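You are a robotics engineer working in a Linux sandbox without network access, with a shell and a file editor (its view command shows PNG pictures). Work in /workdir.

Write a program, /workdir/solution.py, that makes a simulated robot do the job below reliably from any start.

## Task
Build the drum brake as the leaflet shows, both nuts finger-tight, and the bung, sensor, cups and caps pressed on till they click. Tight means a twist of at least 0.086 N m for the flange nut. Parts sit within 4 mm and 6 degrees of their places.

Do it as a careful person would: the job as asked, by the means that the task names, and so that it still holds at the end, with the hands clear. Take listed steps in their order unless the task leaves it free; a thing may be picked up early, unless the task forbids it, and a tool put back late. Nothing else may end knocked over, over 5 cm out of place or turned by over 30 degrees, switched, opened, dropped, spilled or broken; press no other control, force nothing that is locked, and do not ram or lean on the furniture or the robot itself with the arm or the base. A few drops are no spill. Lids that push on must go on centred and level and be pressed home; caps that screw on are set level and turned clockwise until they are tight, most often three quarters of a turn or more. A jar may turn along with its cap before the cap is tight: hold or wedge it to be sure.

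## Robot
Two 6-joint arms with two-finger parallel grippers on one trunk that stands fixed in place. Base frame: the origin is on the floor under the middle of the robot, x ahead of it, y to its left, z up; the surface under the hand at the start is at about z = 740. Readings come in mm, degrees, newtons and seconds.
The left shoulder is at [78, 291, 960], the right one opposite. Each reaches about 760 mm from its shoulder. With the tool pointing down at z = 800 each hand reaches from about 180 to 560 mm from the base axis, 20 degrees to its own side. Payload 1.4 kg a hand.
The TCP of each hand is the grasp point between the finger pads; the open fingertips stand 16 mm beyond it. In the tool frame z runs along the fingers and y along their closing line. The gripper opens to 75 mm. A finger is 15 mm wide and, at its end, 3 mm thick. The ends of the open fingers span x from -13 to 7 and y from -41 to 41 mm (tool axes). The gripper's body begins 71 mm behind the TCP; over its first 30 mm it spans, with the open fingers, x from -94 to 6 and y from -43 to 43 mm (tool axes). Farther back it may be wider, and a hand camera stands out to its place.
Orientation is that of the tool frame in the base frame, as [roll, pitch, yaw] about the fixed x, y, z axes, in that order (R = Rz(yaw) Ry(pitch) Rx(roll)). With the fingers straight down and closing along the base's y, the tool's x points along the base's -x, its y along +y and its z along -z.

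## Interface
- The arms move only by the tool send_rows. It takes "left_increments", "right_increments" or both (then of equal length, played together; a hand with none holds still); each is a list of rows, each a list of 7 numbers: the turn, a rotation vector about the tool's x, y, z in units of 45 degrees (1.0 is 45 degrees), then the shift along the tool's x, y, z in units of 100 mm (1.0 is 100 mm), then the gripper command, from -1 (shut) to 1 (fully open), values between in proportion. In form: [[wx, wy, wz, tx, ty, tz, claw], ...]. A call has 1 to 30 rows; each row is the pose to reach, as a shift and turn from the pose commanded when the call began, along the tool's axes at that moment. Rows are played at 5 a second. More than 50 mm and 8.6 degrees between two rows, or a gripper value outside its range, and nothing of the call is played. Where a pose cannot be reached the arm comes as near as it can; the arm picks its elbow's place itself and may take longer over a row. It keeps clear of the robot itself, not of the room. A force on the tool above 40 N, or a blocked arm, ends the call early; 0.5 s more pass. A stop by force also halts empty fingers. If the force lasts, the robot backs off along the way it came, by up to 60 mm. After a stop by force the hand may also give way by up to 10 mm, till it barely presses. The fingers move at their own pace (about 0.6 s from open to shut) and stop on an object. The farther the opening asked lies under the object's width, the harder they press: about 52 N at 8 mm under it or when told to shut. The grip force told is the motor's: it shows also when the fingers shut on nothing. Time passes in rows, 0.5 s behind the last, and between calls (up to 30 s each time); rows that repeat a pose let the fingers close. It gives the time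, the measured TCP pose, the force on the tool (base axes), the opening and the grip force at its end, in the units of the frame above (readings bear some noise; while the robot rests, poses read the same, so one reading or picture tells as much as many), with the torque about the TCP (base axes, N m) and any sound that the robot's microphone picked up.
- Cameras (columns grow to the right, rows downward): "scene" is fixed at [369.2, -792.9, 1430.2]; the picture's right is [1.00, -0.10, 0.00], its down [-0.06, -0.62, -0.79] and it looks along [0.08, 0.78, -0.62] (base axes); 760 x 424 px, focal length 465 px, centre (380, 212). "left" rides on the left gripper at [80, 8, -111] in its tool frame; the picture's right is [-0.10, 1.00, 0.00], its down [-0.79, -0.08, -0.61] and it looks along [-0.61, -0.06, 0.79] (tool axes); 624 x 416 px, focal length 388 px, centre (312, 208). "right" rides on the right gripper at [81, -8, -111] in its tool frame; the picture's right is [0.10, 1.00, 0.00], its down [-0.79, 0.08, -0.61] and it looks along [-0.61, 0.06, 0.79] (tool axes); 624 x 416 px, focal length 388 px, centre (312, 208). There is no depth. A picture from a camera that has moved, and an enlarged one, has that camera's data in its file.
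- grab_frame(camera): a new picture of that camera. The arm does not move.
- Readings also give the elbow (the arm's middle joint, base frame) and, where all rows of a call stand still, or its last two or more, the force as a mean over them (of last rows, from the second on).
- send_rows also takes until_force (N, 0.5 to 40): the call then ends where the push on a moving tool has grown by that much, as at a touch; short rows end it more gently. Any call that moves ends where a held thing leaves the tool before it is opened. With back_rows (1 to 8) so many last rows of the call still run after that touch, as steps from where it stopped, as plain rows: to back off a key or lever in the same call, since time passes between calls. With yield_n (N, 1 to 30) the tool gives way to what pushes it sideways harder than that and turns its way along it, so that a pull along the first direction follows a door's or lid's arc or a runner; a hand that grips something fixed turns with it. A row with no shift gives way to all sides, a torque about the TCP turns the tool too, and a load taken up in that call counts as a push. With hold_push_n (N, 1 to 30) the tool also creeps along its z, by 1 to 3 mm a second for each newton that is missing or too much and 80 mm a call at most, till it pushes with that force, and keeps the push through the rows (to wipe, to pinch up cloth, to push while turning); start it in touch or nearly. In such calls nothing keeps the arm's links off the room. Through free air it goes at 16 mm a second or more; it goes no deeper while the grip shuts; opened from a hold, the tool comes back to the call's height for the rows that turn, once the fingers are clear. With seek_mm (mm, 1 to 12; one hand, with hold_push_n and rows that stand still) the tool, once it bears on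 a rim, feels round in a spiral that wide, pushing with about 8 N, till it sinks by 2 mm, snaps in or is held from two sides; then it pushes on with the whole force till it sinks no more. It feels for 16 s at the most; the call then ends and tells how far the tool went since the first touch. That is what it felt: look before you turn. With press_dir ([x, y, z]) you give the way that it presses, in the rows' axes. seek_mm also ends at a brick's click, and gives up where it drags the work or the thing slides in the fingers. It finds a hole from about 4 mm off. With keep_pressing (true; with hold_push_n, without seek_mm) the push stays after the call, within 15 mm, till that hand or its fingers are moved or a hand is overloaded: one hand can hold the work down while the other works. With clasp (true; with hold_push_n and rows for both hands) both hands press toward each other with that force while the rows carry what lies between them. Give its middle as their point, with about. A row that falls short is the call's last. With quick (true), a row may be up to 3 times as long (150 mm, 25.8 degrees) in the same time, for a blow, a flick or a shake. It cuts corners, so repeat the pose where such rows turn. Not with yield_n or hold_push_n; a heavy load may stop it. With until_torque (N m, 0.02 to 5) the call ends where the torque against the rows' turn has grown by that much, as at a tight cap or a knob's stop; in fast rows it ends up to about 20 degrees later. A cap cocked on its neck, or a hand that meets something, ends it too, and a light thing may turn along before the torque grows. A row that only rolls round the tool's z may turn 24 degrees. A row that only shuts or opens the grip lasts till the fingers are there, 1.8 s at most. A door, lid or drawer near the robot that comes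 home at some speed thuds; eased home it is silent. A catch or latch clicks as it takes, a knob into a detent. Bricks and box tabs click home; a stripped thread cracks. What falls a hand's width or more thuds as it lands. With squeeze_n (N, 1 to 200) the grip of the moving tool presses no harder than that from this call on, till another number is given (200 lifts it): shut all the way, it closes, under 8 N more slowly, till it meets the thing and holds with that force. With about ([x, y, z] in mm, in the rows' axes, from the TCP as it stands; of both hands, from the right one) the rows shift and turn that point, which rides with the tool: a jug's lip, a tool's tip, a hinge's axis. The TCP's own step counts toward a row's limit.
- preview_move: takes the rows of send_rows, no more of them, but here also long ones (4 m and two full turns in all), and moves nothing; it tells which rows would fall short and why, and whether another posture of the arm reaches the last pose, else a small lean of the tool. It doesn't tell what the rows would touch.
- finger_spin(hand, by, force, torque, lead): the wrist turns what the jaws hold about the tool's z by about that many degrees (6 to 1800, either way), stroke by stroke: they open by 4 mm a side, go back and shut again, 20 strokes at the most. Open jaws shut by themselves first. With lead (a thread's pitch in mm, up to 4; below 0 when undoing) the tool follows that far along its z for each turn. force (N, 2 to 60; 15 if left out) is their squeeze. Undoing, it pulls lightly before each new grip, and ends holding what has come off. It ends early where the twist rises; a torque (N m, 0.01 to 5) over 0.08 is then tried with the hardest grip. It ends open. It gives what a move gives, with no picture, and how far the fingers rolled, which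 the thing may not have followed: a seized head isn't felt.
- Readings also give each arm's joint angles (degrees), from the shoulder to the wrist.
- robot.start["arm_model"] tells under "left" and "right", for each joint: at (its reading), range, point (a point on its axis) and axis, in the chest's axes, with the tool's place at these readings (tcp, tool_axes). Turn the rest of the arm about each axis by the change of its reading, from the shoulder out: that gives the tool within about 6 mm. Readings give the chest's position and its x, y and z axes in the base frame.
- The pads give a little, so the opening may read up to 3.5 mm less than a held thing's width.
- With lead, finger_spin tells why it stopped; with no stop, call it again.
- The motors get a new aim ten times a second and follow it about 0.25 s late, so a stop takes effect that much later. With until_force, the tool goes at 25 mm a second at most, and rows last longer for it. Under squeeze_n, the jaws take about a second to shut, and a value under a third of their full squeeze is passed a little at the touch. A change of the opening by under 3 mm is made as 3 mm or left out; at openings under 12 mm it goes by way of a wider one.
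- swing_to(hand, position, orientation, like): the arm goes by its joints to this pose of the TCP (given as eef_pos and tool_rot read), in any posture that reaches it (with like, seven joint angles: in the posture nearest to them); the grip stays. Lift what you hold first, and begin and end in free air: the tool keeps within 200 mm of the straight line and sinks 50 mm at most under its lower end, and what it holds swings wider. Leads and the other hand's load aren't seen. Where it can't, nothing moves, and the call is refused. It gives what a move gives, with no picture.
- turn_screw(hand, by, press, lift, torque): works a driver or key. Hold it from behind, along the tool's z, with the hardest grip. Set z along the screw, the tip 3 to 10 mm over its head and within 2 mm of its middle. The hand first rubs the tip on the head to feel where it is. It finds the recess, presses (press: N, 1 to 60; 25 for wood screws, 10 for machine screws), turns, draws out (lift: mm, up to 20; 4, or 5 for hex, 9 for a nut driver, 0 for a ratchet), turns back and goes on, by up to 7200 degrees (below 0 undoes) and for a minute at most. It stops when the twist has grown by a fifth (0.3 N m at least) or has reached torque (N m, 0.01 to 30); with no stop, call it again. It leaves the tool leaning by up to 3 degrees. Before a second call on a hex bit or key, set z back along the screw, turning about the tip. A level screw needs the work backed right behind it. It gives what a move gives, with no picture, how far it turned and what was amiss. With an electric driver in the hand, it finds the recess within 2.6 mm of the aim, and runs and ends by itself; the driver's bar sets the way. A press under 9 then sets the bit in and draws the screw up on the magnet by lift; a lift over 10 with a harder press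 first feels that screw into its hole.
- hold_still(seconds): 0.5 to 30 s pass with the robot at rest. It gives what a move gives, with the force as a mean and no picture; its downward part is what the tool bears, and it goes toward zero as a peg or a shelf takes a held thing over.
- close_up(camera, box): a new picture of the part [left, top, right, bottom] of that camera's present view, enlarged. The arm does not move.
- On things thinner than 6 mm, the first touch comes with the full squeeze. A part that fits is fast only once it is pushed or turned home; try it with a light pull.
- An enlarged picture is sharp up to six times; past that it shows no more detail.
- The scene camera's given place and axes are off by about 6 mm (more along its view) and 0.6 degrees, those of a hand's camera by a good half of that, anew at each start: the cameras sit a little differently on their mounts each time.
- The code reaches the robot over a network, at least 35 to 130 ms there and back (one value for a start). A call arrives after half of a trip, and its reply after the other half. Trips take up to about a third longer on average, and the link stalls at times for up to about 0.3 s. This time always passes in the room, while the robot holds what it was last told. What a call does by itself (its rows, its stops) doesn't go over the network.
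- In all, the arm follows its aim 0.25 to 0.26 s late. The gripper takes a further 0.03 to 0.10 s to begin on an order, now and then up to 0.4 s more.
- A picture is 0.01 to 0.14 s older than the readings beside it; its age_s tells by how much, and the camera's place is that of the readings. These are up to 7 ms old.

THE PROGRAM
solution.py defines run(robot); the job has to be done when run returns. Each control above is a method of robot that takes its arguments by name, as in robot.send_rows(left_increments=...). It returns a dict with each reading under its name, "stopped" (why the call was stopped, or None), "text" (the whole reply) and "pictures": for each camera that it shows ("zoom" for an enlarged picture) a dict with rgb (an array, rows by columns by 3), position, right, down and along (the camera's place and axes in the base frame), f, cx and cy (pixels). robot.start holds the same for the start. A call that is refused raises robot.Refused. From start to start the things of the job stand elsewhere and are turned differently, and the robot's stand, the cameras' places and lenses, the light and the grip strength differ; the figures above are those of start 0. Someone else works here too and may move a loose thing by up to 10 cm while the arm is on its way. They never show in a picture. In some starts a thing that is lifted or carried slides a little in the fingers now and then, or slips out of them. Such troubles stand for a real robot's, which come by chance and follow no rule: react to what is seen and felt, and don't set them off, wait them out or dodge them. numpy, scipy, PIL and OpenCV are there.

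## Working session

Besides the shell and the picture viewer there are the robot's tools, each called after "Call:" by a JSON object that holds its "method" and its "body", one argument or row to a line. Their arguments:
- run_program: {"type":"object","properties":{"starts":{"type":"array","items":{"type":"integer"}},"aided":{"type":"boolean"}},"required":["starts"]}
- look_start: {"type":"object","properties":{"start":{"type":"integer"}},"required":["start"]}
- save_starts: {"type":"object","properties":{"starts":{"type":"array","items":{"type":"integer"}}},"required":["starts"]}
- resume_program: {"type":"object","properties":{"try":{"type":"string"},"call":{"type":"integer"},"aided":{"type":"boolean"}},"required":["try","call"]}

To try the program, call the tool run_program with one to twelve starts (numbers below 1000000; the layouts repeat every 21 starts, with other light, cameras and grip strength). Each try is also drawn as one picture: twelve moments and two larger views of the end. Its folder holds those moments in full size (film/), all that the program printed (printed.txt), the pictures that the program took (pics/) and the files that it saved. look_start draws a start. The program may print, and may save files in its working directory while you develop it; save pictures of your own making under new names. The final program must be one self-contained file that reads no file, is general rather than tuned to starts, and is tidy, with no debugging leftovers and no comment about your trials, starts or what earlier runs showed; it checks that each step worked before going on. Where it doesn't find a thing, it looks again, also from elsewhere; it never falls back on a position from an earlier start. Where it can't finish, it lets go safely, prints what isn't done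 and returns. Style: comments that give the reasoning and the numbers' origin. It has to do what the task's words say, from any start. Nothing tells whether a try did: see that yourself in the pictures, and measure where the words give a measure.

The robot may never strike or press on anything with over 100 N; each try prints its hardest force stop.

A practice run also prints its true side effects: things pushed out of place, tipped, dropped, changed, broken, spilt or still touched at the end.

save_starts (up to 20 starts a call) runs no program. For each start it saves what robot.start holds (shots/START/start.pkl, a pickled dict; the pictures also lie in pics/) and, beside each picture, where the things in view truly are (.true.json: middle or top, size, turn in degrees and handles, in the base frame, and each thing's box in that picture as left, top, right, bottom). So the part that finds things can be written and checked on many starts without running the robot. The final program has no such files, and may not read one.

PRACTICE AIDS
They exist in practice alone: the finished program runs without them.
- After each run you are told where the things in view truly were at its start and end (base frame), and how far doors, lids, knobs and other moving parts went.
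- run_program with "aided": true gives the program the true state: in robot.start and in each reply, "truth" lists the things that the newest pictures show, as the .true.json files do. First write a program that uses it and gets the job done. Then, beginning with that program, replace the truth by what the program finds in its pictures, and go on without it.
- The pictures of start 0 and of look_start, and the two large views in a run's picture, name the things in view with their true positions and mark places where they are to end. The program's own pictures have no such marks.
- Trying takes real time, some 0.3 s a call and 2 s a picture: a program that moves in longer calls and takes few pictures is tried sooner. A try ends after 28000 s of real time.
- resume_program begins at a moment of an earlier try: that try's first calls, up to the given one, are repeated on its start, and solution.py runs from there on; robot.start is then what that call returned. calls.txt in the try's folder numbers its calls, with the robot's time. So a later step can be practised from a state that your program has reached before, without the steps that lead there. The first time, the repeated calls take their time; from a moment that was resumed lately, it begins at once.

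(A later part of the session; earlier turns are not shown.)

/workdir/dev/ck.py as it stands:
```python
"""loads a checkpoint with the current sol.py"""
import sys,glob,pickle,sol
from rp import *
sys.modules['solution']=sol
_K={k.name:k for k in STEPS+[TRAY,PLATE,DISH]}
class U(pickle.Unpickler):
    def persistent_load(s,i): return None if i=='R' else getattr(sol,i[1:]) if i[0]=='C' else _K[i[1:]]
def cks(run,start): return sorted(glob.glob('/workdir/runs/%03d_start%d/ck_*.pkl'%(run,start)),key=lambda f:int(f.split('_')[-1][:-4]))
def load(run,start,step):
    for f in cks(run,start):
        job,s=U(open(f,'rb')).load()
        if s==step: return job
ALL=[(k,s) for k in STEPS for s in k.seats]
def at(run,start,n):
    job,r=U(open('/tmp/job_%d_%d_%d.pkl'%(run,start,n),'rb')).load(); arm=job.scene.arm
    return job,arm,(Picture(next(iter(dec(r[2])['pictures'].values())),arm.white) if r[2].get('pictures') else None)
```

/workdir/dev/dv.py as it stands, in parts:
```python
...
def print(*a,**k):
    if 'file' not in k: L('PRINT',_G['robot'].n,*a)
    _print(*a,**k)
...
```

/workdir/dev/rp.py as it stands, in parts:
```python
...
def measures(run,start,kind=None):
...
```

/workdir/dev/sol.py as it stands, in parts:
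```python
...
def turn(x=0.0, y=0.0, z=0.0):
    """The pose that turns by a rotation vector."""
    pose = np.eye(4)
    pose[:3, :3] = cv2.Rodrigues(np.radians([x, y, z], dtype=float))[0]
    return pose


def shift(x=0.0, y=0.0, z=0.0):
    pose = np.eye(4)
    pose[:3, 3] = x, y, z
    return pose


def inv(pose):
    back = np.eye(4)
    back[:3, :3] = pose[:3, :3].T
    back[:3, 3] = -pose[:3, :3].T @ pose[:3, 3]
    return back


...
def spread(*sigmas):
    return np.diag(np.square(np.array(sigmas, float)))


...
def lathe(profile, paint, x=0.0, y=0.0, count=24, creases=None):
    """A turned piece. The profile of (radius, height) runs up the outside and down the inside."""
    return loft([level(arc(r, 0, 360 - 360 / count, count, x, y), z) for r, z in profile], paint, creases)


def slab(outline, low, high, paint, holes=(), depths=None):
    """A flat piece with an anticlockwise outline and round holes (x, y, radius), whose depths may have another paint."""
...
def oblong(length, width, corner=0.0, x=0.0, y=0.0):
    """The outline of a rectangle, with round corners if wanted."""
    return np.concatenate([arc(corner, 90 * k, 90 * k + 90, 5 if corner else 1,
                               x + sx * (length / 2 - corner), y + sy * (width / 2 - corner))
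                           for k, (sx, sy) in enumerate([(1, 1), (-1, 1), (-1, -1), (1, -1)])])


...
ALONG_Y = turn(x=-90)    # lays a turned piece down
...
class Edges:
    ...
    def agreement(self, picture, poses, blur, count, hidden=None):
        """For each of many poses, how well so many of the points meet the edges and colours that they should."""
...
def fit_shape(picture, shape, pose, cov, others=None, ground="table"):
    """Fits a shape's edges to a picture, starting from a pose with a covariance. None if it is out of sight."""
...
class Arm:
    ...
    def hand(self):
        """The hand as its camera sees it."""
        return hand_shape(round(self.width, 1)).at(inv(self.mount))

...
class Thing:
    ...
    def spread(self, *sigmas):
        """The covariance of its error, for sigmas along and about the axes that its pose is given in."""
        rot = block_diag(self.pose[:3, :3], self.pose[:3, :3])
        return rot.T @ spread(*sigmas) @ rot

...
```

View /workdir/v/a.png

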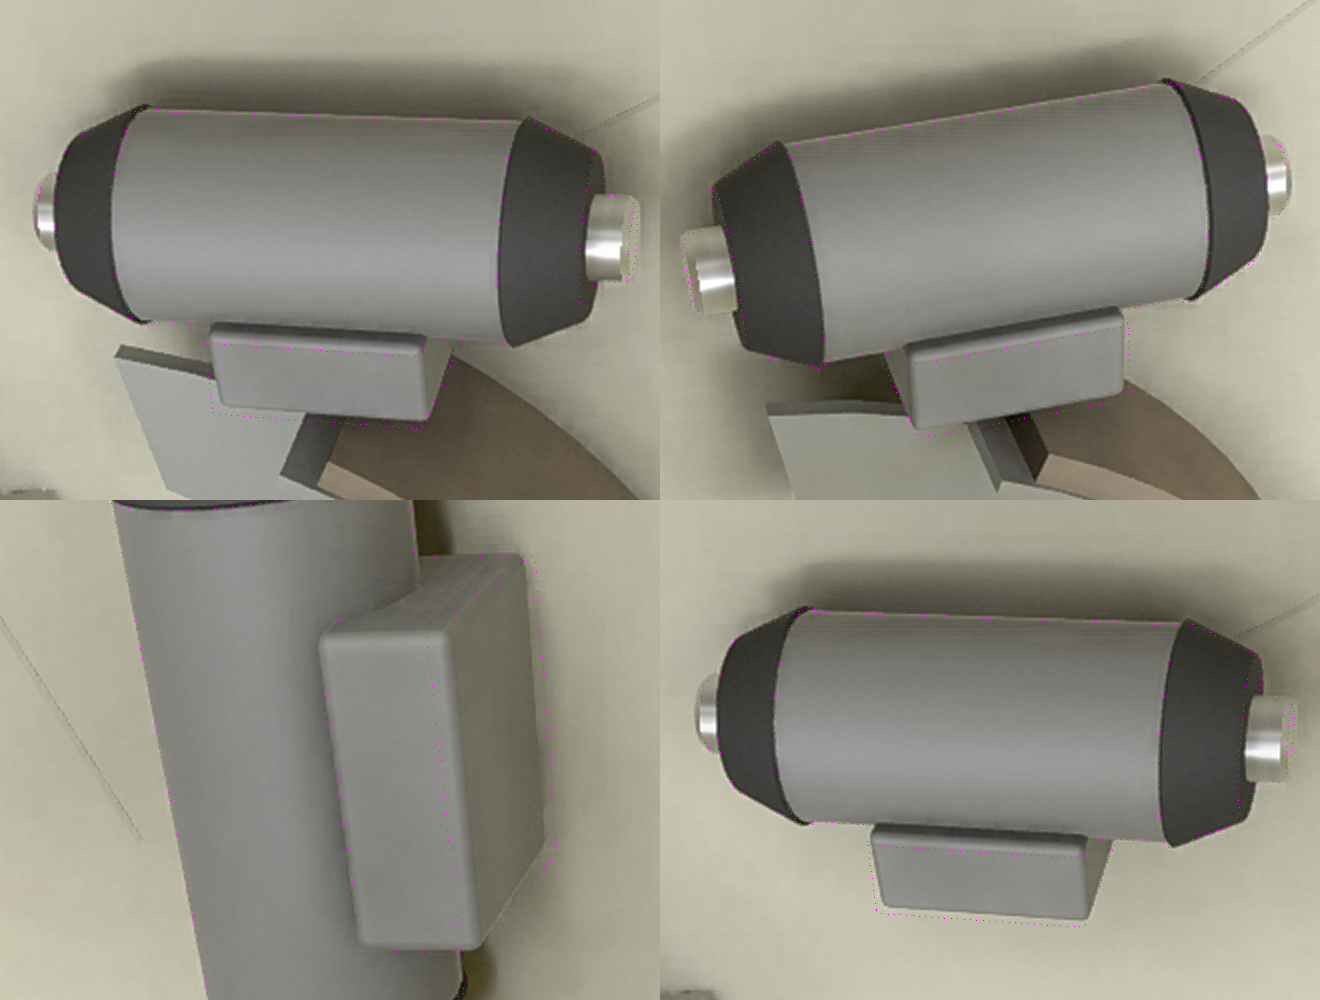

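```bash
cd /workdir/dev; grep -h -A8 '"wheel cylinder"' ../shots/*/pics/*scene*.true.json 2>/dev/null | head -20; ls ../shots | head -3; python3 - <<'E'
import json,glob
for f in sorted(glob.glob('/workdir/shots/*/**/*.true.json',recursive=True))[:12]:
    d=json.load(open(f))
    L=d if isinstance(d,list) else d.get('things',d)
    for t in L:
        if 'cylinder' in json.dumps(t): print(json.dumps(t)[:300])
E
cat > h4.py <<'E'
from ck import *
def cyl(zc=20,fx=26,fy=28,top=9.7,low=.4,tip=38.2,pr=5.2,b0=33,br=9.9,lip=13.6,ly=24,r=13):
    end=[(0,-tip),(pr-1,-tip),(pr,-tip+1),(pr,-b0),(br,-b0),(lip,-ly),(r,-ly)]
    body=lathe(end+[(a,-z) for a,z in end[::-1]],"metal metal metal black black black grey black black black metal metal metal",count=32,creases=(1,4,5,8,9,12))
    return body.at(shift(z=zc)@ALONG_Y)+slab(oblong(fx,fy,1),low,top,"grey")
views=[]
for n in (168,170,190,198):
    job,arm,pic=at(46,57,n); sc=job.scene; res=[]
    for dx in (-4,0,4):
      p=shift(452+dx,231,753)@turn(z=-12)@turn(y=-90)@shift(z=-17)
      res.append(fit_shape(pic,cyl(zc=20.4,low=1),inv(arm.camera)@p,spread(3,3,3,8,8,8),arm.hand()))
    views.append((pic,max(res,key=lambda f:f.quality).pose,arm.hand(),'table'))
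for s in (21,33,39,44,48):
    ms=[m for m in measures(44,s,'wheel cylinder') if m['fits']]
    for m in (ms[0],ms[2],ms[3],ms[-1]): views.append((m['pic'],m['pose'],m['around'],'table'))
def score(**k):
    sh=cyl(**k); q=[]
    for pic,pose,oth,g in views:
        p=pose@shift(z=20.4-k.get('zc',20.4))
        for _ in range(2): f=fit_shape(pic,sh,p,spread(.4,.4,.4,1,1.5,1),oth); p=f.pose
        q.append((f.quality,f.edges.agreement(pic,p[None],1.0,200)[0]))
    q=np.array(q); return np.r_[q[:4].mean(0),q[4:].mean(0)]
base=dict(zc=20,fx=26,fy=28,top=9.7,low=.4,tip=38.2,pr=5.2)
np.set_printoptions(precision=3)
cur=score(**base); print(cur)
for rnd in range(2):
  for k in list(base)[1:]:
    for d in (-.4,.4) if rnd==0 else (-.2,.2):
        while True:
            t=dict(base); t[k]+=d; s=score(**t)
            if s.sum()>cur.sum()+.004: base,cur=t,s; print(k,round(t[k],2),s,flush=True)
            else: break
print(base)
E
python3 h4.py
```

```text
{"time_s": 0.0, "things": [{"name": "wheel cylinder", "centre": [451.0, 302.0, 757.0], "size": [76.0, 27.0, 34.0], "yaw": -94.0, "tilt": 0, "foot_top_z": [740.0, 774.0], "box": [369, 149, 379, 167]}, {"name": "anchor block", "centre": [400.0, 244.0, 749.0], "size": [48.0, 20.0, 18.0], "yaw": -72.0, "tilt": 0, "foot_top_z": [740.0, 758.0], "box": [351, 171, 363, 182]}, {"name": "anchor cover plate", "centre": [550.0, 367.0, 754.0], "size": [68.0, 22.0, 3.0], "yaw": -84.0, "tilt": 0, "foot_top_z": [753.0, 756.0], "box": [400, 140, 412, 153]}, {"name": "leading brake shoe", "centre": [563.0, 177.0, 756.0], "size": [75.0, 176.0, 33.0], "yaw": -100.0, "tilt": 0, "foot_top_z": [740.0, 773.0], "box": [386, 169, 456, 191]}, {"name": "green hold-down spring", "centre": [507.0, -227.0, 747.0], "size": [17.0, 17.0, 14.0], "yaw": -55.0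, "tilt": 0, "foot_top_z": [740.0, 754.0], "box": [420, 303, 430, 314]}, {"name": "trailing brake shoe", "centre": [519.0, -86.0, 756.0], "size": [75.0, 176.0, 33.0], "yaw": -95.0, "tilt": 0, "foot_top_z": [740.0, 773.0], "box": [378, 241, 460, 271]}, {"name": "green hold-down spring", "centre": [577.0, -246.0, 747.0], "size": [17.0, 17.0, 14.0], "yaw": -95.0, "tilt": 0, "foot_top_z": [740.0, 754.0], "box": [459, 308, 469, 320]}, {"name": "handbrake lever", "centre": [698.0, 383.0, 760.0], "size": [31.0, 104.0, 15.0], "yaw": 6.0, "tilt": 0, "foot_top_z": [753.0, 768.0], "box": [451, 132, 463, 151]}, {"name": "adjuster pawl", "centre": [664.0, 382.0, 760.0], "size": [49.0, 48.0, 15.0], "yaw": 6.0, "tilt": 0, "foot_top_z": [753.0, 768.0], "box": [436, 138, 454, 147]}, {"name": "adjuster strut", "centre": [602.0, 373.0, 757.0], "size": [128.0, 19.0, 19.0], "yaw": -84.0, "tilt": 0, "foot_top_z": [747.0, 767.0], "box": [416, 132, 432, 156]}, {"name": "red return spring", "centre": [637.0, -271.0, 746.0], "size": [133.0, 13.0, 12.0], "yaw": -89.0, "tilt": 0, "foot_top_z": [740.0, 752.0], "box": [486, 297, 513, 355]}, {"name": "blue return spring", "centre": [574.0, -323.0, 746.0], "size": [101.0, 13.0, 12.0], "yaw": -124.0, "tilt": 0, "foot_top_z": [740.0, 752.0], "box": [459, 329, 484, 374]}, {"name": "spring cup", "centre": [412.0, -256.0, 744.0], "size": [22.0, 22.0, 9.0], "yaw": -56.0, "tilt": 0, "foot_top_z": [740.0, 749.0], "box": [370, 319, 382, 331]}, {"name": "teal pivot cap", "centre": [354.0, -161.0, 745.0], "size": [14.0, 14.0, 10.0], "yaw": -127.0, "tilt": 0, "foot_top_z": [740.0, 750.0], "box": [340, 284, 347, 293]}, {"name": "flange nut", "centre": [423.0, 93.0, 746.0], "size": [17.0, 17.0, 12.0], "yaw": -60.0, "tilt": 0, "foot_top_z": [740.0, 752.0]}, {"name":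 "spring cup", "centre": [425.0, -362.0, 744.0], "size": [22.0, 22.0, 9.0], "yaw": -115.0, "tilt": 0, "foot_top_z": [740.0, 749.0], "box": [383, 369, 396, 383]}]}
--
{"time_s": 0.0, "things": [{"name": "wheel cylinder", "centre": [398.0, 240.0, 757.0], "size": [76.0, 27.0, 34.0], "yaw": -89.0, "tilt": 0, "foot_top_z": [740.0, 774.0], "box": [226, 241, 266, 259]}, {"name": "anchor block", "centre": [471.0, 382.0, 749.0], "size": [48.0, 20.0, 18.0], "yaw": -110.0, "tilt": 0, "foot_top_z": [740.0, 758.0], "box": [160, 213, 189, 230]}, {"name": "anchor cover plate", "centre": [540.0, 403.0, 754.0], "size": [68.0, 22.0, 3.0], "yaw": -92.0, "tilt": 0, "foot_top_z": [753.0, 756.0], "box": [145, 182, 180, 195]}, {"name": "leading brake shoe", "centre": [524.0, 176.0, 756.0], "size": [75.0, 176.0, 33.0], "yaw": -84.0, "tilt": 0, "foot_top_z": [740.0, 773.0], "box": [255, 143, 302, 224]}, {"name": "green hold-down spring", "centre": [559.0, -255.0, 747.0], "size": [17.0, 17.0, 14.0], "yaw": -66.0, "tilt": 0, "foot_top_z": [740.0, 754.0], "box": [481, 146, 490, 156]}, {"name": "trailing brake shoe", "centre": [510.0, -89.0, 756.0], "size": [75.0, 176.0, 33.0], "yaw": -107.0, "tilt": 0, "foot_top_z": [740.0, 773.0], "box": [381, 137, 428, 218]}, {"name": "green hold-down spring", "centre": [615.0, -249.0, 747.0], "size": [17.0, 17.0, 14.0], "yaw": -63.0, "tilt": 0, "foot_top_z": [740.0, 754.0], "box": [474, 121, 483, 131]}, {"name": "handbrake lever", "centre": [689.0, 399.0, 760.0], "size": [31.0, 104.0, 15.0], "yaw": -2.0, "tilt": 0, "foot_top_z": [753.0, 768.0], "box": [139, 114, 190, 126]}, {"name": "adjuster pawl", "centre": [655.0, 402.0, 760.0], "size": [49.0, 48.0, 15.0], "yaw": -2.0, "tilt": 0, "foot_top_z": [753.0, 768.0], "box": [151, 124, 175, 146]}, {"name": "adjuster strut",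 "centre": [592.0, 401.0, 757.0], "size": [128.0, 19.0, 19.0], "yaw": -92.0, "tilt": 0, "foot_top_z": [747.0, 767.0], "box": [130, 158, 195, 170]}, {"name": "red return spring", "centre": [757.0, -275.0, 746.0], "size": [133.0, 13.0, 12.0], "yaw": -87.0, "tilt": 0, "foot_top_z": [740.0, 752.0], "box": [451, 59, 512, 72]}, {"name": "blue return spring", "centre": [689.0, -283.0, 746.0], "size": [101.0, 13.0, 12.0], "yaw": -99.0, "tilt": 0, "foot_top_z": [740.0, 752.0], "box": [465, 89, 513, 98]}, {"name": "spring cup", "centre": [443.0, -276.0, 744.0], "size": [22.0, 22.0, 9.0], "yaw": -62.0, "tilt": 0, "foot_top_z": [740.0, 749.0], "box": [498, 199, 510, 210]}, {"name": "teal pivot cap", "centre": [465.0, -218.0, 745.0], "size": [14.0, 14.0, 10.0], "yaw": -80.0, "tilt": 0, "foot_top_z": [740.0, 750.0], "box": [470, 193, 478, 200]}, {"name": "flange nut", "centre": [344.0, 105.0, 746.0], "size": [17.0, 17.0, 12.0], "yaw": -68.0, "tilt": 0, "foot_top_z": [740.0, 752.0], "box": [314, 267, 323, 276]}, {"name": "spring cup", "centre": [545.0, -330.0, 744.0], "size": [22.0, 22.0, 9.0], "yaw": -73.0, "tilt": 0, "foot_top_z": [740.0, 749.0], "box": [517, 149, 529, 160]}]}
--
{"time_s": 0.0, "things": [{"name": "wheel cylinder", "centre": [360.0, 226.0, 757.0], "size": [76.0, 27.0, 34.0], "yaw": -63.0, "tilt": 0, "foot_top_z": [740.0, 774.0], "box": [419, 260, 439, 292]}, {"name": "anchor block", "centre": [398.0, 355.0, 749.0], "size": [48.0, 20.0, 18.0], "yaw": -57.0, "tilt": 0, "foot_top_z": [740.0, 758.0], "box": [389, 316, 407, 344]}, {"name": "anchor cover plate", "centre": [541.0, 362.0, 754.0], "size": [68.0, 22.0, 3.0], "yaw": -71.0, "tilt": 0, "foot_top_z": [753.0, 756.0], "box": [318, 301, 331, 333]}, {"name": "leading brake shoe", "centre": [522.0, 211.0, 756.0], "size":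 [75.0, 176.0, 33.0], "yaw": -100.0, "tilt": 0, "foot_top_z": [740.0, 773.0], "box": [320, 235, 399, 277]}, {"name": "green hold-down spring", "centre": [420.0, -172.0, 747.0], "size": [17.0, 17.0, 14.0], "yaw": -102.0, "tilt": 0, "foot_top_z": [740.0, 754.0]}, {"name": "trailing brake shoe", "centre": [537.0, -121.0, 756.0], "size": [75.0, 176.0, 33.0], "yaw": -95.0, "tilt": 0, "foot_top_z": [740.0, 773.0], "box": [348, 139, 412, 171]}, {"name": "green hold-down spring", "centre": [387.0, -255.0, 747.0], "size": [17.0, 17.0, 14.0], "yaw": -96.0, "tilt": 0, "foot_top_z": [740.0, 754.0]}, {"name": "handbrake lever", "centre": [682.0, 411.0, 760.0], "size": [31.0, 104.0, 15.0], "yaw": 19.0, "tilt": 0, "foot_top_z": [753.0, 768.0], "box": [235, 298, 256, 351]}, {"name": "adjuster pawl", "centre": [649.0, 402.0, 760.0], "size": [49.0, 48.0, 15.0], "yaw": 19.0, "tilt": 0, "foot_top_z": [753.0, 768.0], "box": [251, 312, 277, 335]}, {"name": "adjuster strut", "centre": [590.0, 379.0, 757.0], "size": [128.0, 19.0, 19.0], "yaw": -71.0, "tilt": 0, "foot_top_z": [747.0, 767.0], "box": [291, 289, 302, 351]}, {"name": "red return spring", "centre": [644.0, -292.0, 746.0], "size": [133.0, 13.0, 12.0], "yaw": -100.0, "tilt": 0, "foot_top_z": [740.0, 752.0], "box": [348, 102, 370, 128]}, {"name": "blue return spring", "centre": [571.0, -281.0, 746.0], "size": [101.0, 13.0, 12.0], "yaw": -77.0, "tilt": 0, "foot_top_z": [740.0, 752.0], "box": [381, 109, 386, 132]}, {"name": "spring cup", "centre": [468.0, -202.0, 744.0], "size": [22.0, 22.0, 9.0], "yaw": -127.0, "tilt": 0, "foot_top_z": [740.0, 749.0], "box": [410, 138, 419, 146]}, {"name": "teal pivot cap", "centre": [326.0, -85.0, 745.0], "size": [14.0, 14.0, 10.0], "yaw": -86.0, "tilt": 0, "foot_top_z": [740.0, 750.0]}, {"name": "flange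 nut", "centre": [381.0, 111.0, 746.0], "size": [17.0, 17.0, 12.0], "yaw": -56.0, "tilt": 0, "foot_top_z": [740.0, 752.0], "box": [424, 231, 431, 240]}, {"name": "spring cup", "centre": [491.0, -369.0, 744.0], "size": [22.0, 22.0, 9.0], "yaw": -118.0, "tilt": 0, "foot_top_z": [740.0, 749.0], "box": [413, 102, 421, 108]}]}
--
{"time_s": 0.0, "things": [{"name": "wheel cylinder", "centre": [357.0, 231.0, 757.0], "size": [76.0, 27.0, 34.0], "yaw": -97.0, "tilt": 0, "foot_top_z": [740.0, 774.0], "box": [285, 215, 299, 237]}, {"name": "anchor block", "centre": [373.0, 364.0, 749.0], "size": [48.0, 20.0, 18.0], "yaw": -101.0, "tilt": 0, "foot_top_z": [740.0, 758.0], "box": [284, 205, 293, 219]}, {"name": "anchor cover plate", "centre": [448.0, 368.0, 754.0], "size": [68.0, 22.0, 3.0], "yaw": -94.0, "tilt": 0, "foot_top_z": [753.0, 756.0], "box": [314, 202, 327, 212]}, {"name": "leading brake shoe", "centre": [536.0, 185.0, 756.0], "size": [75.0, 176.0, 33.0], "yaw": -103.0, "tilt": 0, "foot_top_z": [740.0, 773.0], "box": [340, 213, 422, 235]}, {"name": "green hold-down spring", "centre": [531.0, -251.0, 747.0], "size": [17.0, 17.0, 14.0], "yaw": -93.0, "tilt": 0, "foot_top_z": [740.0, 754.0], "box": [473, 315, 486, 329]}, {"name": "trailing brake shoe", "centre": [534.0, -160.0, 756.0], "size": [75.0, 176.0, 33.0], "yaw": -85.0, "tilt": 0, "foot_top_z": [740.0, 773.0], "box": [390, 269, 497, 311]}, {"name": "green hold-down spring", "centre": [456.0, -340.0, 747.0], "size": [17.0, 17.0, 14.0], "yaw": -57.0, "tilt": 0, "foot_top_z": [740.0, 754.0], "box": [453, 356, 467, 372]}, {"name": "handbrake lever", "centre": [596.0, 357.0, 760.0], "size": [31.0, 104.0, 15.0], "yaw": -4.0, "tilt": 0, "foot_top_z": [753.0, 768.0], "box": [377, 194, 389, 209]}, {"name": "adjuster pawl", "centre":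 [563.0, 362.0, 760.0], "size": [49.0, 48.0, 15.0], "yaw": -4.0, "tilt": 0, "foot_top_z": [753.0, 768.0], "box": [358, 198, 379, 207]}, {"name": "adjuster strut", "centre": [500.0, 364.0, 757.0], "size": [128.0, 19.0, 19.0], "yaw": -94.0, "tilt": 0, "foot_top_z": [747.0, 767.0], "box": [334, 196, 350, 214]}, {"name": "red return spring", "centre": [659.0, -332.0, 746.0], "size": [133.0, 13.0, 12.0], "yaw": -116.0, "tilt": 0, "foot_top_z": [740.0, 752.0], "box": [579, 316, 612, 366]}, {"name": "blue return spring", "centre": [572.0, -272.0, 746.0], "size": [101.0, 13.0, 12.0], "yaw": -98.0, "tilt": 0, "foot_top_z": [740.0, 752.0], "box": [496, 311, 532, 347]}, {"name": "spring cup", "centre": [415.0, -138.0, 744.0], "size": [22.0, 22.0, 9.0], "yaw": -96.0, "tilt": 0, "foot_top_z": [740.0, 749.0], "box": [367, 296, 382, 307]}, {"name": "teal pivot cap", "centre": [359.0, -128.0, 745.0], "size": [14.0, 14.0, 10.0], "yaw": -119.0, "tilt": 0, "foot_top_z": [740.0, 750.0], "box": [333, 299, 342, 309]}, {"name": "flange nut", "centre": [407.0, 164.0, 746.0], "size": [17.0, 17.0, 12.0], "yaw": -76.0, "tilt": 0, "foot_top_z": [740.0, 752.0], "box": [319, 235, 328, 243]}, {"name": "spring cup", "centre": [321.0, -320.0, 744.0], "size": [22.0, 22.0, 9.0], "yaw": -97.0, "tilt": 0, "foot_top_z": [740.0, 749.0], "box": [338, 369, 357, 386]}]}
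--
{"time_s": 0.0, "things": [{"name": "wheel cylinder", "centre": [415.0, 132.0, 757.0], "size": [76.0, 27.0, 34.0], "yaw": -67.0, "tilt": 0, "foot_top_z": [740.0, 774.0], "box": [354, 198, 371, 209]}, {"name": "anchor block", "centre": [342.0, 242.0, 749.0], "size": [48.0, 20.0, 18.0], "yaw": -58.0, "tilt": 0, "foot_top_z": [740.0, 758.0]}, {"name": "anchor cover plate", "centre": [588.0, 392.0, 754.0], "size": [68.0, 22.0, 3.0], "yaw": -90.0, "tilt": 0, "foot_top_z": [753.0, 756.0], "box": [393, 129, 405, 142]}, {"name": "leading brake shoe", "centre": [511.0, 244.0, 756.0], "size": [75.0, 176.0, 33.0], "yaw": -91.0, "tilt": 0, "foot_top_z": [740.0, 773.0], "box": [357, 155, 419, 181]}, {"name": "green hold-down spring", "centre": [457.0, -279.0, 747.0], "size": [17.0, 17.0, 14.0], "yaw": -75.0, "tilt": 0, "foot_top_z": [740.0, 754.0], "box": [422, 332, 431, 343]}, {"name": "trailing brake shoe", "centre": [570.0, -134.0, 756.0], "size": [75.0, 176.0, 33.0], "yaw": -58.0, "tilt": 0, "foot_top_z": [740.0, 773.0], "box": [417, 239, 480, 292]}, {"name": "green hold-down spring", "centre": [497.0, -313.0, 747.0], "size": [17.0, 17.0, 14.0], "yaw": -115.0, "tilt": 0, "foot_top_z": [740.0, 754.0], "box": [448, 343, 457, 354]}, {"name": "handbrake lever", "centre": [737.0, 392.0, 760.0], "size": [31.0, 104.0, 15.0], "yaw": 0.0, "tilt": 0, "foot_top_z": [753.0, 768.0], "box": [441, 119, 453, 139]}, {"name": "adjuster pawl", "centre": [703.0, 394.0, 760.0], "size": [49.0, 48.0, 15.0], "yaw": 0.0, "tilt": 0, "foot_top_z": [753.0, 768.0], "box": [427, 126, 445, 135]}, {"name": "adjuster strut", "centre": [640.0, 392.0, 757.0], "size": [128.0, 19.0, 19.0], "yaw": -90.0, "tilt": 0, "foot_top_z": [747.0, 767.0], "box": [407, 120, 424, 146]}, {"name": "red return spring", "centre":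 [637.0, -296.0, 746.0], "size": [133.0, 13.0, 12.0], "yaw": -77.0, "tilt": 0, "foot_top_z": [740.0, 752.0], "box": [494, 302, 540, 355]}, {"name": "blue return spring", "centre": [573.0, -296.0, 746.0], "size": [101.0, 13.0, 12.0], "yaw": -104.0, "tilt": 0, "foot_top_z": [740.0, 752.0], "box": [479, 312, 493, 358]}, {"name": "spring cup", "centre": [368.0, -240.0, 744.0], "size": [22.0, 22.0, 9.0], "yaw": -100.0, "tilt": 0, "foot_top_z": [740.0, 749.0], "box": [372, 324, 383, 336]}, {"name": "teal pivot cap", "centre": [426.0, -133.0, 745.0], "size": [14.0, 14.0, 10.0], "yaw": -91.0, "tilt": 0, "foot_top_z": [740.0, 750.0], "box": [388, 279, 395, 287]}, {"name": "flange nut", "centre": [406.0, 54.0, 746.0], "size": [17.0, 17.0, 12.0], "yaw": -85.0, "tilt": 0, "foot_top_z": [740.0, 752.0], "box": [360, 221, 367, 229]}, {"name": "spring cup", "centre": [570.0, -384.0, 744.0], "size": [22.0, 22.0, 9.0], "yaw": -95.0, "tilt": 0, "foot_top_z": [740.0, 749.0], "box": [498, 368, 511, 381]}]}
--
{"time_s": 0.0, "things": [{"name": "wheel cylinder", "centre": [415.0, 206.0, 757.0], "size": [76.0, 27.0, 34.0], "yaw": -104.0, "tilt": 0, "foot_top_z": [740.0, 774.0], "box": [367, 305, 399, 337]}, {"name": "anchor block", "centre": [456.0, 345.0, 749.0], "size": [48.0, 20.0, 18.0], "yaw": -105.0, "tilt": 0, "foot_top_z": [740.0, 758.0]}, {"name": "anchor cover plate", "centre": [538.0, 390.0, 754.0], "size": [68.0, 22.0, 3.0], "yaw": -85.0, "tilt": 0, "foot_top_z": [753.0, 756.0], "box": [259, 355, 287, 393]}, {"name": "leading brake shoe", "centre": [553.0, 189.0, 756.0], "size": [75.0, 176.0, 33.0], "yaw": -94.0, "tilt": 0, "foot_top_z": [740.0, 773.0], "box": [294, 252, 374, 307]}, {"name": "green hold-down spring", "centre": [486.0, -260.0, 747.0], "size": [17.0, 17.0, 14.0], "yaw":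 -118.0, "tilt": 0, "foot_top_z": [740.0, 754.0], "box": [452, 145, 459, 154]}, {"name": "trailing brake shoe", "centre": [594.0, -111.0, 756.0], "size": [75.0, 176.0, 33.0], "yaw": -61.0, "tilt": 0, "foot_top_z": [740.0, 773.0], "box": [345, 154, 424, 186]}, {"name": "green hold-down spring", "centre": [576.0, -368.0, 747.0], "size": [17.0, 17.0, 14.0], "yaw": -87.0, "tilt": 0, "foot_top_z": [740.0, 754.0], "box": [438, 103, 445, 111]}, {"name": "handbrake lever", "centre": [686.0, 403.0, 760.0], "size": [31.0, 104.0, 15.0], "yaw": 5.0, "tilt": 0, "foot_top_z": [753.0, 768.0], "box": [182, 317, 226, 363]}, {"name": "adjuster pawl", "centre": [652.0, 402.0, 760.0], "size": [49.0, 48.0, 15.0], "yaw": 5.0, "tilt": 0, "foot_top_z": [753.0, 768.0], "box": [214, 332, 235, 364]}, {"name": "adjuster strut", "centre": [590.0, 395.0, 757.0], "size": [128.0, 19.0, 19.0], "yaw": -85.0, "tilt": 0, "foot_top_z": [747.0, 767.0], "box": [225, 329, 270, 396]}, {"name": "red return spring", "centre": [643.0, -324.0, 746.0], "size": [133.0, 13.0, 12.0], "yaw": -92.0, "tilt": 0, "foot_top_z": [740.0, 752.0], "box": [395, 94, 424, 127]}, {"name": "blue return spring", "centre": [578.0, -266.0, 746.0], "size": [101.0, 13.0, 12.0], "yaw": -59.0, "tilt": 0, "foot_top_z": [740.0, 752.0], "box": [418, 120, 426, 151]}, {"name": "spring cup", "centre": [481.0, -216.0, 744.0], "size": [22.0, 22.0, 9.0], "yaw": -96.0, "tilt": 0, "foot_top_z": [740.0, 749.0], "box": [444, 158, 454, 168]}, {"name": "teal pivot cap", "centre": [472.0, -111.0, 745.0], "size": [14.0, 14.0, 10.0], "yaw": -61.0, "tilt": 0, "foot_top_z": [740.0, 750.0], "box": [429, 193, 435, 200]}, {"name": "flange nut", "centre": [395.0, 54.0, 746.0], "size": [17.0, 17.0, 12.0], "yaw": -117.0, "tilt": 0, "foot_top_z": [740.0, 752.0], "box":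 [425, 264, 433, 273]}, {"name": "spring cup", "centre": [444.0, -349.0, 744.0], "size": [22.0, 22.0, 9.0], "yaw": -73.0, "tilt": 0, "foot_top_z": [740.0, 749.0], "box": [482, 128, 492, 137]}]}
< truncated lines 12-13 >
...ilt": 0, "foot_top_z": [740.0, 774.0], "box": [252, 222, 272, 247]}, {"name": "anchor block", "centre": [357.0, 337.0, 749.0], "size": [48.0, 20.0, 18.0], "yaw": -127.0, "tilt": 0, "foot_top_z": [740.0, 758.0], "box": [192, 209, 208, 227]}, {"name": "anchor cover plate", "centre": [450.0, 384.0, 754.0], "size": [68.0, 22.0, 3.0], "yaw": -78.0, "tilt": 0, "foot_top_z": [753.0, 756.0], "box": [220, 193, 246, 204]}, {"name": "leading brake shoe", "centre": [560.0, 181.0, 756.0], "size": [75.0, 176.0, 33.0], "yaw": -117.0, "tilt": 0, "foot_top_z": [740.0, 773.0], "box": [284, 199, 369, 227]}, {"name": "green hold-down spring", "centre": [466.0, -185.0, 747.0], "size": [17.0, 17.0, 14.0], "yaw": -97.0, "tilt": 0, "foot_top_z": [740.0, 754.0], "box": [408, 303, 420, 316]}, {"name": "trailing brake shoe", "centre": [527.0, -114.0, 756.0], "size": [75.0, 176.0, 33.0], "yaw": -84.0, "tilt": 0, "foot_top_z": [740.0, 773.0], "box": [357, 246, 447, 299]}, {"name": "green hold-down spring", "centre": [593.0, -356.0, 747.0], "size": [17.0, 17.0, 14.0], "yaw": -115.0, "tilt": 0, "foot_top_z": [740.0, 754.0], "box": [558, 323, 572, 338]}, {"name": "handbrake lever", "centre": [596.0, 415.0, 760.0], "size": [31.0, 104.0, 15.0], "yaw": 12.0, "tilt": 0, "foot_top_z": [753.0, 768.0], "box": [276, 176, 299, 187]}, {"name": "adjuster pawl", "centre": [562.0, 410.0, 760.0], "size": [49.0, 48.0, 15.0], "yaw": 12.0, "tilt": 0, "foot_top_z": [753.0, 768.0], "box": [260, 180, 287, 189]}, {"name": "adjuster strut", "centre": [501.0, 394.0, 757.0], "size": [128.0, 19.0, 19.0], "yaw":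 -78.0, "tilt": 0, "foot_top_z": [747.0, 767.0], "box": [231, 182, 273, 200]}, {"name": "red return spring", "centre": [652.0, -297.0, 746.0], "size": [133.0, 13.0, 12.0], "yaw": -106.0, "tilt": 0, "foot_top_z": [740.0, 752.0], "box": [526, 282, 586, 326]}, {"name": "blue return spring", "centre": [585.0, -230.0, 746.0], "size": [101.0, 13.0, 12.0], "yaw": -66.0, "tilt": 0, "foot_top_z": [740.0, 752.0], "box": [460, 290, 524, 309]}, {"name": "spring cup", "centre": [381.0, -267.0, 744.0], "size": [22.0, 22.0, 9.0], "yaw": -85.0, "tilt": 0, "foot_top_z": [740.0, 749.0], "box": [399, 353, 416, 369]}, {"name": "teal pivot cap", "centre": [324.0, -104.0, 745.0], "size": [14.0, 14.0, 10.0], "yaw": -103.0, "tilt": 0, "foot_top_z": [740.0, 750.0], "box": [297, 315, 308, 327]}, {"name": "flange nut", "centre": [424.0, 94.0, 746.0], "size": [17.0, 17.0, 12.0], "yaw": -113.0, "tilt": 0, "foot_top_z": [740.0, 752.0], "box": [287, 248, 297, 258]}, {"name": "spring cup", "centre": [331.0, -257.0, 744.0], "size": [22.0, 22.0, 9.0], "yaw": -118.0, "tilt": 0, "foot_top_z": [740.0, 749.0], "box": [363, 364, 381, 381]}]}
--
{"time_s": 0.0, "things": [{"name": "wheel cylinder", "centre": [344.0, 224.0, 757.0], "size": [76.0, 27.0, 34.0], "yaw": -55.0, "tilt": 0, "foot_top_z": [740.0, 774.0]}, {"name": "anchor block", "centre": [350.0, 362.0, 749.0], "size": [48.0, 20.0, 18.0], "yaw": -62.0, "tilt": 0, "foot_top_z": [740.0, 758.0]}, {"name": "anchor cover plate", "centre": [521.0, 427.0, 754.0], "size": [68.0, 22.0, 3.0], "yaw": -115.0, "tilt": 0, "foot_top_z": [753.0, 756.0], "box": [360, 134, 373, 148]}, {"name": "leading brake shoe", "centre": [546.0, 231.0, 756.0], "size": [75.0, 176.0, 33.0], "yaw": -96.0, "tilt": 0, "foot_top_z": [740.0, 773.0], "box": [355, 163, 429, 188]}, {"name":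 "green hold-down spring", "centre": [503.0, -204.0, 747.0], "size": [17.0, 17.0, 14.0], "yaw": -66.0, "tilt": 0, "foot_top_z": [740.0, 754.0], "box": [419, 313, 429, 325]}, {"name": "trailing brake shoe", "centre": [520.0, -95.0, 756.0], "size": [75.0, 176.0, 33.0], "yaw": -79.0, "tilt": 0, "foot_top_z": [740.0, 773.0], "box": [365, 248, 456, 292]}, {"name": "green hold-down spring", "centre": [644.0, -320.0, 747.0], "size": [17.0, 17.0, 14.0], "yaw": -102.0, "tilt": 0, "foot_top_z": [740.0, 754.0], "box": [526, 354, 539, 368]}, {"name": "handbrake lever", "centre": [657.0, 364.0, 760.0], "size": [31.0, 104.0, 15.0], "yaw": -25.0, "tilt": 0, "foot_top_z": [753.0, 768.0], "box": [412, 138, 429, 157]}, {"name": "adjuster pawl", "centre": [627.0, 380.0, 760.0], "size": [49.0, 48.0, 15.0], "yaw": -25.0, "tilt": 0, "foot_top_z": [753.0, 768.0], "box": [398, 140, 416, 151]}, {"name": "adjuster strut", "centre": [569.0, 405.0, 757.0], "size": [128.0, 19.0, 19.0], "yaw": -115.0, "tilt": 0, "foot_top_z": [747.0, 767.0], "box": [377, 130, 392, 155]}, {"name": "red return spring", "centre": [657.0, -223.0, 746.0], "size": [133.0, 13.0, 12.0], "yaw": -93.0, "tilt": 0, "foot_top_z": [740.0, 752.0], "box": [497, 288, 531, 347]}, {"name": "blue return spring", "centre": [570.0, -282.0, 746.0], "size": [101.0, 13.0, 12.0], "yaw": -117.0, "tilt": 0, "foot_top_z": [740.0, 752.0], "box": [470, 327, 484, 378]}, {"name": "spring cup", "centre": [333.0, -156.0, 744.0], "size": [22.0, 22.0, 9.0], "yaw": -87.0, "tilt": 0, "foot_top_z": [740.0, 749.0], "box": [314, 308, 327, 321]}, {"name": "teal pivot cap", "centre": [327.0, -105.0, 745.0], "size": [14.0, 14.0, 10.0], "yaw": -71.0, "tilt": 0, "foot_top_z": [740.0, 750.0], "box": [310, 289, 318, 298]}, {"name": "flange nut", "centre": [379.0, 1.0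, 746.0], "size": [17.0, 17.0, 12.0], "yaw": -121.0, "tilt": 0, "foot_top_z": [740.0, 752.0], "box": [331, 247, 339, 256]}, {"name": "spring cup", "centre": [453.0, -234.0, 744.0], "size": [22.0, 22.0, 9.0], "yaw": -71.0, "tilt": 0, "foot_top_z": [740.0, 749.0], "box": [393, 332, 406, 346]}]}
--
{"time_s": 0.0, "things": [{"name": "wheel cylinder", "centre": [441.0, 170.0, 757.0], "size": [76.0, 27.0, 34.0], "yaw": -91.0, "tilt": 0, "foot_top_z": [740.0, 774.0], "box": [296, 193, 320, 215]}, {"name": "anchor block", "centre": [354.0, 328.0, 749.0], "size": [48.0, 20.0, 18.0], "yaw": -67.0, "tilt": 0, "foot_top_z": [740.0, 758.0]}, {"name": "anchor cover plate", "centre": [445.0, 377.0, 754.0], "size": [68.0, 22.0, 3.0], "yaw": -99.0, "tilt": 0, "foot_top_z": [753.0, 756.0]}, {"name": "leading brake shoe", "centre": [571.0, 160.0, 756.0], "size": [75.0, 176.0, 33.0], "yaw": -107.0, "tilt": 0, "foot_top_z": [740.0, 773.0], "box": [325, 171, 391, 202]}, {"name": "green hold-down spring", "centre": [397.0, -269.0, 747.0], "size": [17.0, 17.0, 14.0], "yaw": -114.0, "tilt": 0, "foot_top_z": [740.0, 754.0], "box": [431, 327, 442, 340]}, {"name": "trailing brake shoe", "centre": [511.0, -116.0, 756.0], "size": [75.0, 176.0, 33.0], "yaw": -72.0, "tilt": 0, "foot_top_z": [740.0, 773.0], "box": [381, 224, 445, 283]}, {"name": "green hold-down spring", "centre": [548.0, -284.0, 747.0], "size": [17.0, 17.0, 14.0], "yaw": -124.0, "tilt": 0, "foot_top_z": [740.0, 754.0], "box": [496, 290, 507, 302]}, {"name": "handbrake lever", "centre": [592.0, 353.0, 760.0], "size": [31.0, 104.0, 15.0], "yaw": -9.0, "tilt": 0, "foot_top_z": [753.0, 768.0]}, {"name": "adjuster pawl", "centre": [559.0, 360.0, 760.0], "size": [49.0, 48.0, 15.0], "yaw": -9.0, "tilt": 0, "foot_top_z": [753.0, 768.0], "box":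 [298, 154, 310, 163]}, {"name": "adjuster strut", "centre": [496.0, 368.0, 757.0], "size": [128.0, 19.0, 19.0], "yaw": -99.0, "tilt": 0, "foot_top_z": [747.0, 767.0], "box": [275, 152, 295, 176]}, {"name": "red return spring", "centre": [759.0, -254.0, 746.0], "size": [133.0, 13.0, 12.0], "yaw": -117.0, "tilt": 0, "foot_top_z": [740.0, 752.0], "box": [536, 224, 573, 264]}, {"name": "blue return spring", "centre": [594.0, -322.0, 746.0], "size": [101.0, 13.0, 12.0], "yaw": -99.0, "tilt": 0, "foot_top_z": [740.0, 752.0], "box": [513, 281, 557, 317]}, {"name": "spring cup", "centre": [341.0, -256.0, 744.0], "size": [22.0, 22.0, 9.0], "yaw": -102.0, "tilt": 0, "foot_top_z": [740.0, 749.0], "box": [399, 340, 413, 355]}, {"name": "teal pivot cap", "centre": [327.0, -133.0, 745.0], "size": [14.0, 14.0, 10.0], "yaw": -111.0, "tilt": 0, "foot_top_z": [740.0, 750.0], "box": [347, 304, 356, 313]}, {"name": "flange nut", "centre": [347.0, 157.0, 746.0], "size": [17.0, 17.0, 12.0], "yaw": -119.0, "tilt": 0, "foot_top_z": [740.0, 752.0], "box": [271, 223, 279, 232]}, {"name": "spring cup", "centre": [392.0, -360.0, 744.0], "size": [22.0, 22.0, 9.0], "yaw": -61.0, "tilt": 0, "foot_top_z": [740.0, 749.0], "box": [469, 364, 485, 380]}]}
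--
{"time_s": 0.0, "things": [{"name": "wheel cylinder", "centre": [364.0, 201.0, 757.0], "size": [76.0, 27.0, 34.0], "yaw": -110.0, "tilt": 0, "foot_top_z": [740.0, 774.0], "box": [338, 158, 348, 179]}, {"name": "anchor block", "centre": [385.0, 323.0, 749.0], "size": [48.0, 20.0, 18.0], "yaw": -106.0, "tilt": 0, "foot_top_z": [740.0, 758.0], "box": [336, 135, 342, 149]}, {"name": "anchor cover plate", "centre": [468.0, 358.0, 754.0], "size": [68.0, 22.0, 3.0], "yaw": -89.0, "tilt": 0, "foot_top_z": [753.0, 756.0], "box": [354, 120, 366, 135]}, {"name": "leading brake shoe", "centre": [554.0, 208.0, 756.0], "size": [75.0, 176.0, 33.0], "yaw": -108.0, "tilt": 0, "foot_top_z": [740.0, 773.0], "box": [372, 140, 428, 162]}, {"name": "trailing brake shoe", "centre": [522.0, -125.0, 756.0], "size": [75.0, 176.0, 33.0], "yaw": -85.0, "tilt": 0, "foot_top_z": [740.0, 773.0], "box": [398, 223, 460, 258]}, {"name": "green hold-down spring", "centre": [618.0, -294.0, 747.0], "size": [17.0, 17.0, 14.0], "yaw": -72.0, "tilt": 0, "foot_top_z": [740.0, 754.0], "box": [490, 283, 498, 291]}, {"name": "handbrake lever", "centre": [616.0, 361.0, 760.0], "size": [31.0, 104.0, 15.0], "yaw": 1.0, "tilt": 0, "foot_top_z": [753.0, 768.0], "box": [396, 106, 408, 127]}, {"name": "adjuster pawl", "centre": [583.0, 363.0, 760.0], "size": [49.0, 48.0, 15.0], "yaw": 1.0, "tilt": 0, "foot_top_z": [753.0, 768.0], "box": [384, 114, 401, 124]}, {"name": "adjuster strut", "centre": [520.0, 359.0, 757.0], "size": [128.0, 19.0, 19.0], "yaw": -89.0, "tilt": 0, "foot_top_z": [747.0, 767.0], "box": [366, 110, 383, 137]}, {"name": "red return spring", "centre": [690.0, -290.0, 746.0], "size": [133.0, 13.0, 12.0], "yaw": -101.0, "tilt": 0, "foot_top_z": [740.0, 752.0], "box": [507, 255, 528, 302]}, {"name": "blue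 return spring", "centre": [553.0, -301.0, 746.0], "size": [101.0, 13.0, 12.0], "yaw": -97.0, "tilt": 0, "foot_top_z": [740.0, 752.0], "box": [463, 280, 481, 318]}, {"name": "spring cup", "centre": [480.0, -210.0, 744.0], "size": [22.0, 22.0, 9.0], "yaw": -77.0, "tilt": 0, "foot_top_z": [740.0, 749.0], "box": [426, 271, 435, 280]}, {"name": "teal pivot cap", "centre": [336.0, -67.0, 745.0], "size": [14.0, 14.0, 10.0], "yaw": -111.0, "tilt": 0, "foot_top_z": [740.0, 750.0]}, {"name": "flange nut", "centre": [386.0, 118.0, 746.0], "size": [17.0, 17.0, 12.0], "yaw": -96.0, "tilt": 0, "foot_top_z": [740.0, 752.0]}, {"name": "spring cup", "centre": [414.0, -252.0, 744.0], "size": [22.0, 22.0, 9.0], "yaw": -65.0, "tilt": 0, "foot_top_z": [740.0, 749.0]}, {"name": "teal pivot cap", "centre": [357.0, -101.0, 745.0], "size": [14.0, 14.0, 10.0], "yaw": -111.0, "tilt": 0, "foot_top_z": [740.0, 750.0]}]}
--
0
1
10
{"name": "wheel cylinder", "centre": [451.0, 302.0, 757.0], "size": [76.0, 27.0, 34.0], "yaw": -94.0, "tilt": 0, "foot_top_z": [740.0, 774.0], "box": [432, 158, 508, 192]}
{"name": "wheel cylinder", "centre": [451.0, 302.0, 757.0], "size": [76.0, 27.0, 34.0], "yaw": -94.0, "tilt": 0, "foot_top_z": [740.0, 774.0]}
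{"name": "wheel cylinder", "centre": [451.0, 302.0, 757.0], "size": [76.0, 27.0, 34.0], "yaw": -94.0, "tilt": 0, "foot_top_z": [740.0, 774.0], "box": [369, 149, 379, 167]}
{"name": "wheel cylinder", "centre": [398.0, 240.0, 757.0], "size": [76.0, 27.0, 34.0], "yaw": -89.0, "tilt": 0, "foot_top_z": [740.0, 774.0], "box": [85, 172, 160, 208]}
{"name": "wheel cylinder", "centre": [398.0, 240.0, 757.0], "size": [76.0, 27.0, 34.0], "yaw": -89.0, "tilt": 0, "foot_top_z": [740.0, 774.0]}
{"name": "wheel cylinder", "centre": [398.0, 240.0, 757.0], "size": [76.0, 27.0, 34.0], "yaw": -89.0, "tilt": 0, "foot_top_z": [740.0, 774.0], "box": [226, 241, 266, 259]}
{"name": "wheel cylinder", "centre": [360.0, 226.0, 757.0], "size": [76.0, 27.0, 34.0], "yaw": -63.0, "tilt": 0, "foot_top_z": [740.0, 774.0], "box": [361, 49, 442, 113]}
{"name": "wheel cylinder", "centre": [360.0, 226.0, 757.0], "size": [76.0, 27.0, 34.0], "yaw": -63.0, "tilt": 0, "foot_top_z": [740.0, 774.0]}
{"name": "wheel cylinder", "centre": [360.0, 226.0, 757.0], "size": [76.0, 27.0, 34.0], "yaw": -63.0, "tilt": 0, "foot_top_z": [740.0, 774.0], "box": [419, 260, 439, 292]}
{"name": "wheel cylinder", "centre": [357.0, 231.0, 757.0], "size": [76.0, 27.0, 34.0], "yaw": -97.0, "tilt": 0, "foot_top_z": [740.0, 774.0], "box": [46, 157, 124, 190]}
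{"name": "wheel cylinder", "centre": [357.0, 231.0, 757.0], "size": [76.0, 27.0, 34.0], "yaw": -97.0, "tilt": 0, "foot_top_z": [740.0, 774.0], "box": [553, 137, 619, 175]}
{"name": "wheel cylinder", "centre": [357.0, 231.0, 757.0], "size": [76.0, 27.0, 34.0], "yaw": -97.0, "tilt": 0, "foot_top_z": [740.0, 774.0], "box": [285, 215, 299, 237]}
[0.664 0.474 0.746 0.598]
fx 25.6 [0.665 0.476 0.748 0.603]
fx 25.2 [0.667 0.483 0.751 0.608]
top 9.3 [0.671 0.49  0.748 0.605]
fx 25.0 [0.672 0.492 0.75  0.609]
{'zc': 20, 'fx': 25.000000000000004, 'fy': 28, 'top': 9.299999999999999, 'low': 0.4, 'tip': 38.2, 'pr': 5.2}
```

```bash
cd /workdir/runs; for d in 035_* 036_* 041_* 044_* 046_*; do awk -v d=$d '/slipped out/{p=$0; n=0; w=1} w&&/^FOUND/{print d, substr(p,7,28), "|", substr($0,7,70); w=0}' $d/log.txt; done | cut -c1-130
```

```text
035_start18 655 handbrake lever: it has  | handbrake lever [ 366.3 -103.6  750.9] -8 2 score 0.39 rough
035_start3 206 trailing shoe: it has sl | trailing shoe [ 492.2 -110.1  758.6] 11 0 score 0.53 rough
036_start29 131 wheel cylinder: it has s | wheel cylinder [397.3 194.6 757.0] 148 0 score 0.67 
036_start29 145 wheel cylinder: it has s | wheel cylinder [400.4 193.9 756.8] -33 1 score 0.64 rough
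036_start29 803 strut: it has slipped ou | strut [498.9 398.7 757.7] 19 1 score 0.61 rough
036_start33 238 trailing shoe: it has sl | trailing shoe [ 567.3 -130.5  756.5] 28 0 score 0.64 
041_start22 807 pivot cap: it has slippe | pivot cap [358.3  -0.4 745.0] 0 0 score 0.76 
044_start21 125 bung: it has slipped out | bung [529.5  28.1 778.8] 7 2 score 0.75 rough
044_start33 1004 handbrake lever: it has | handbrake lever [535.3 181.7 756.6] 10 2 score 0.37 rough
044_start33 1094 red spring: it has slip | red spring [396.4  15.2 745.8] 1 0 score 0.78 
044_start35 273 wheel cylinder: it has s | wheel cylinder [463.6 266.2 752.8] -20 106 score 0.44 rough
044_start35 321 wheel cylinder: it has s | strut [377.5 140.0 750.5] 87 26 score 0.45 rough
044_start45 649 pawl: it has slipped out | pawl [567.6 216.1 747.5] 65 0 score 0.66 
046_start50 136 wheel cylinder: it has s | wheel cylinder [401.7 198.3 757.0] 149 0 score 0.68 
046_start57 163 wheel cylinder: it has s | wheel cylinder [449.2 230.1 755.1] 169 137 score 0.41 rough
046_start58 912 red spring: it has slipp | red spring [ 576.2 -151.5  745.8] 110 0 score 0.74 
```

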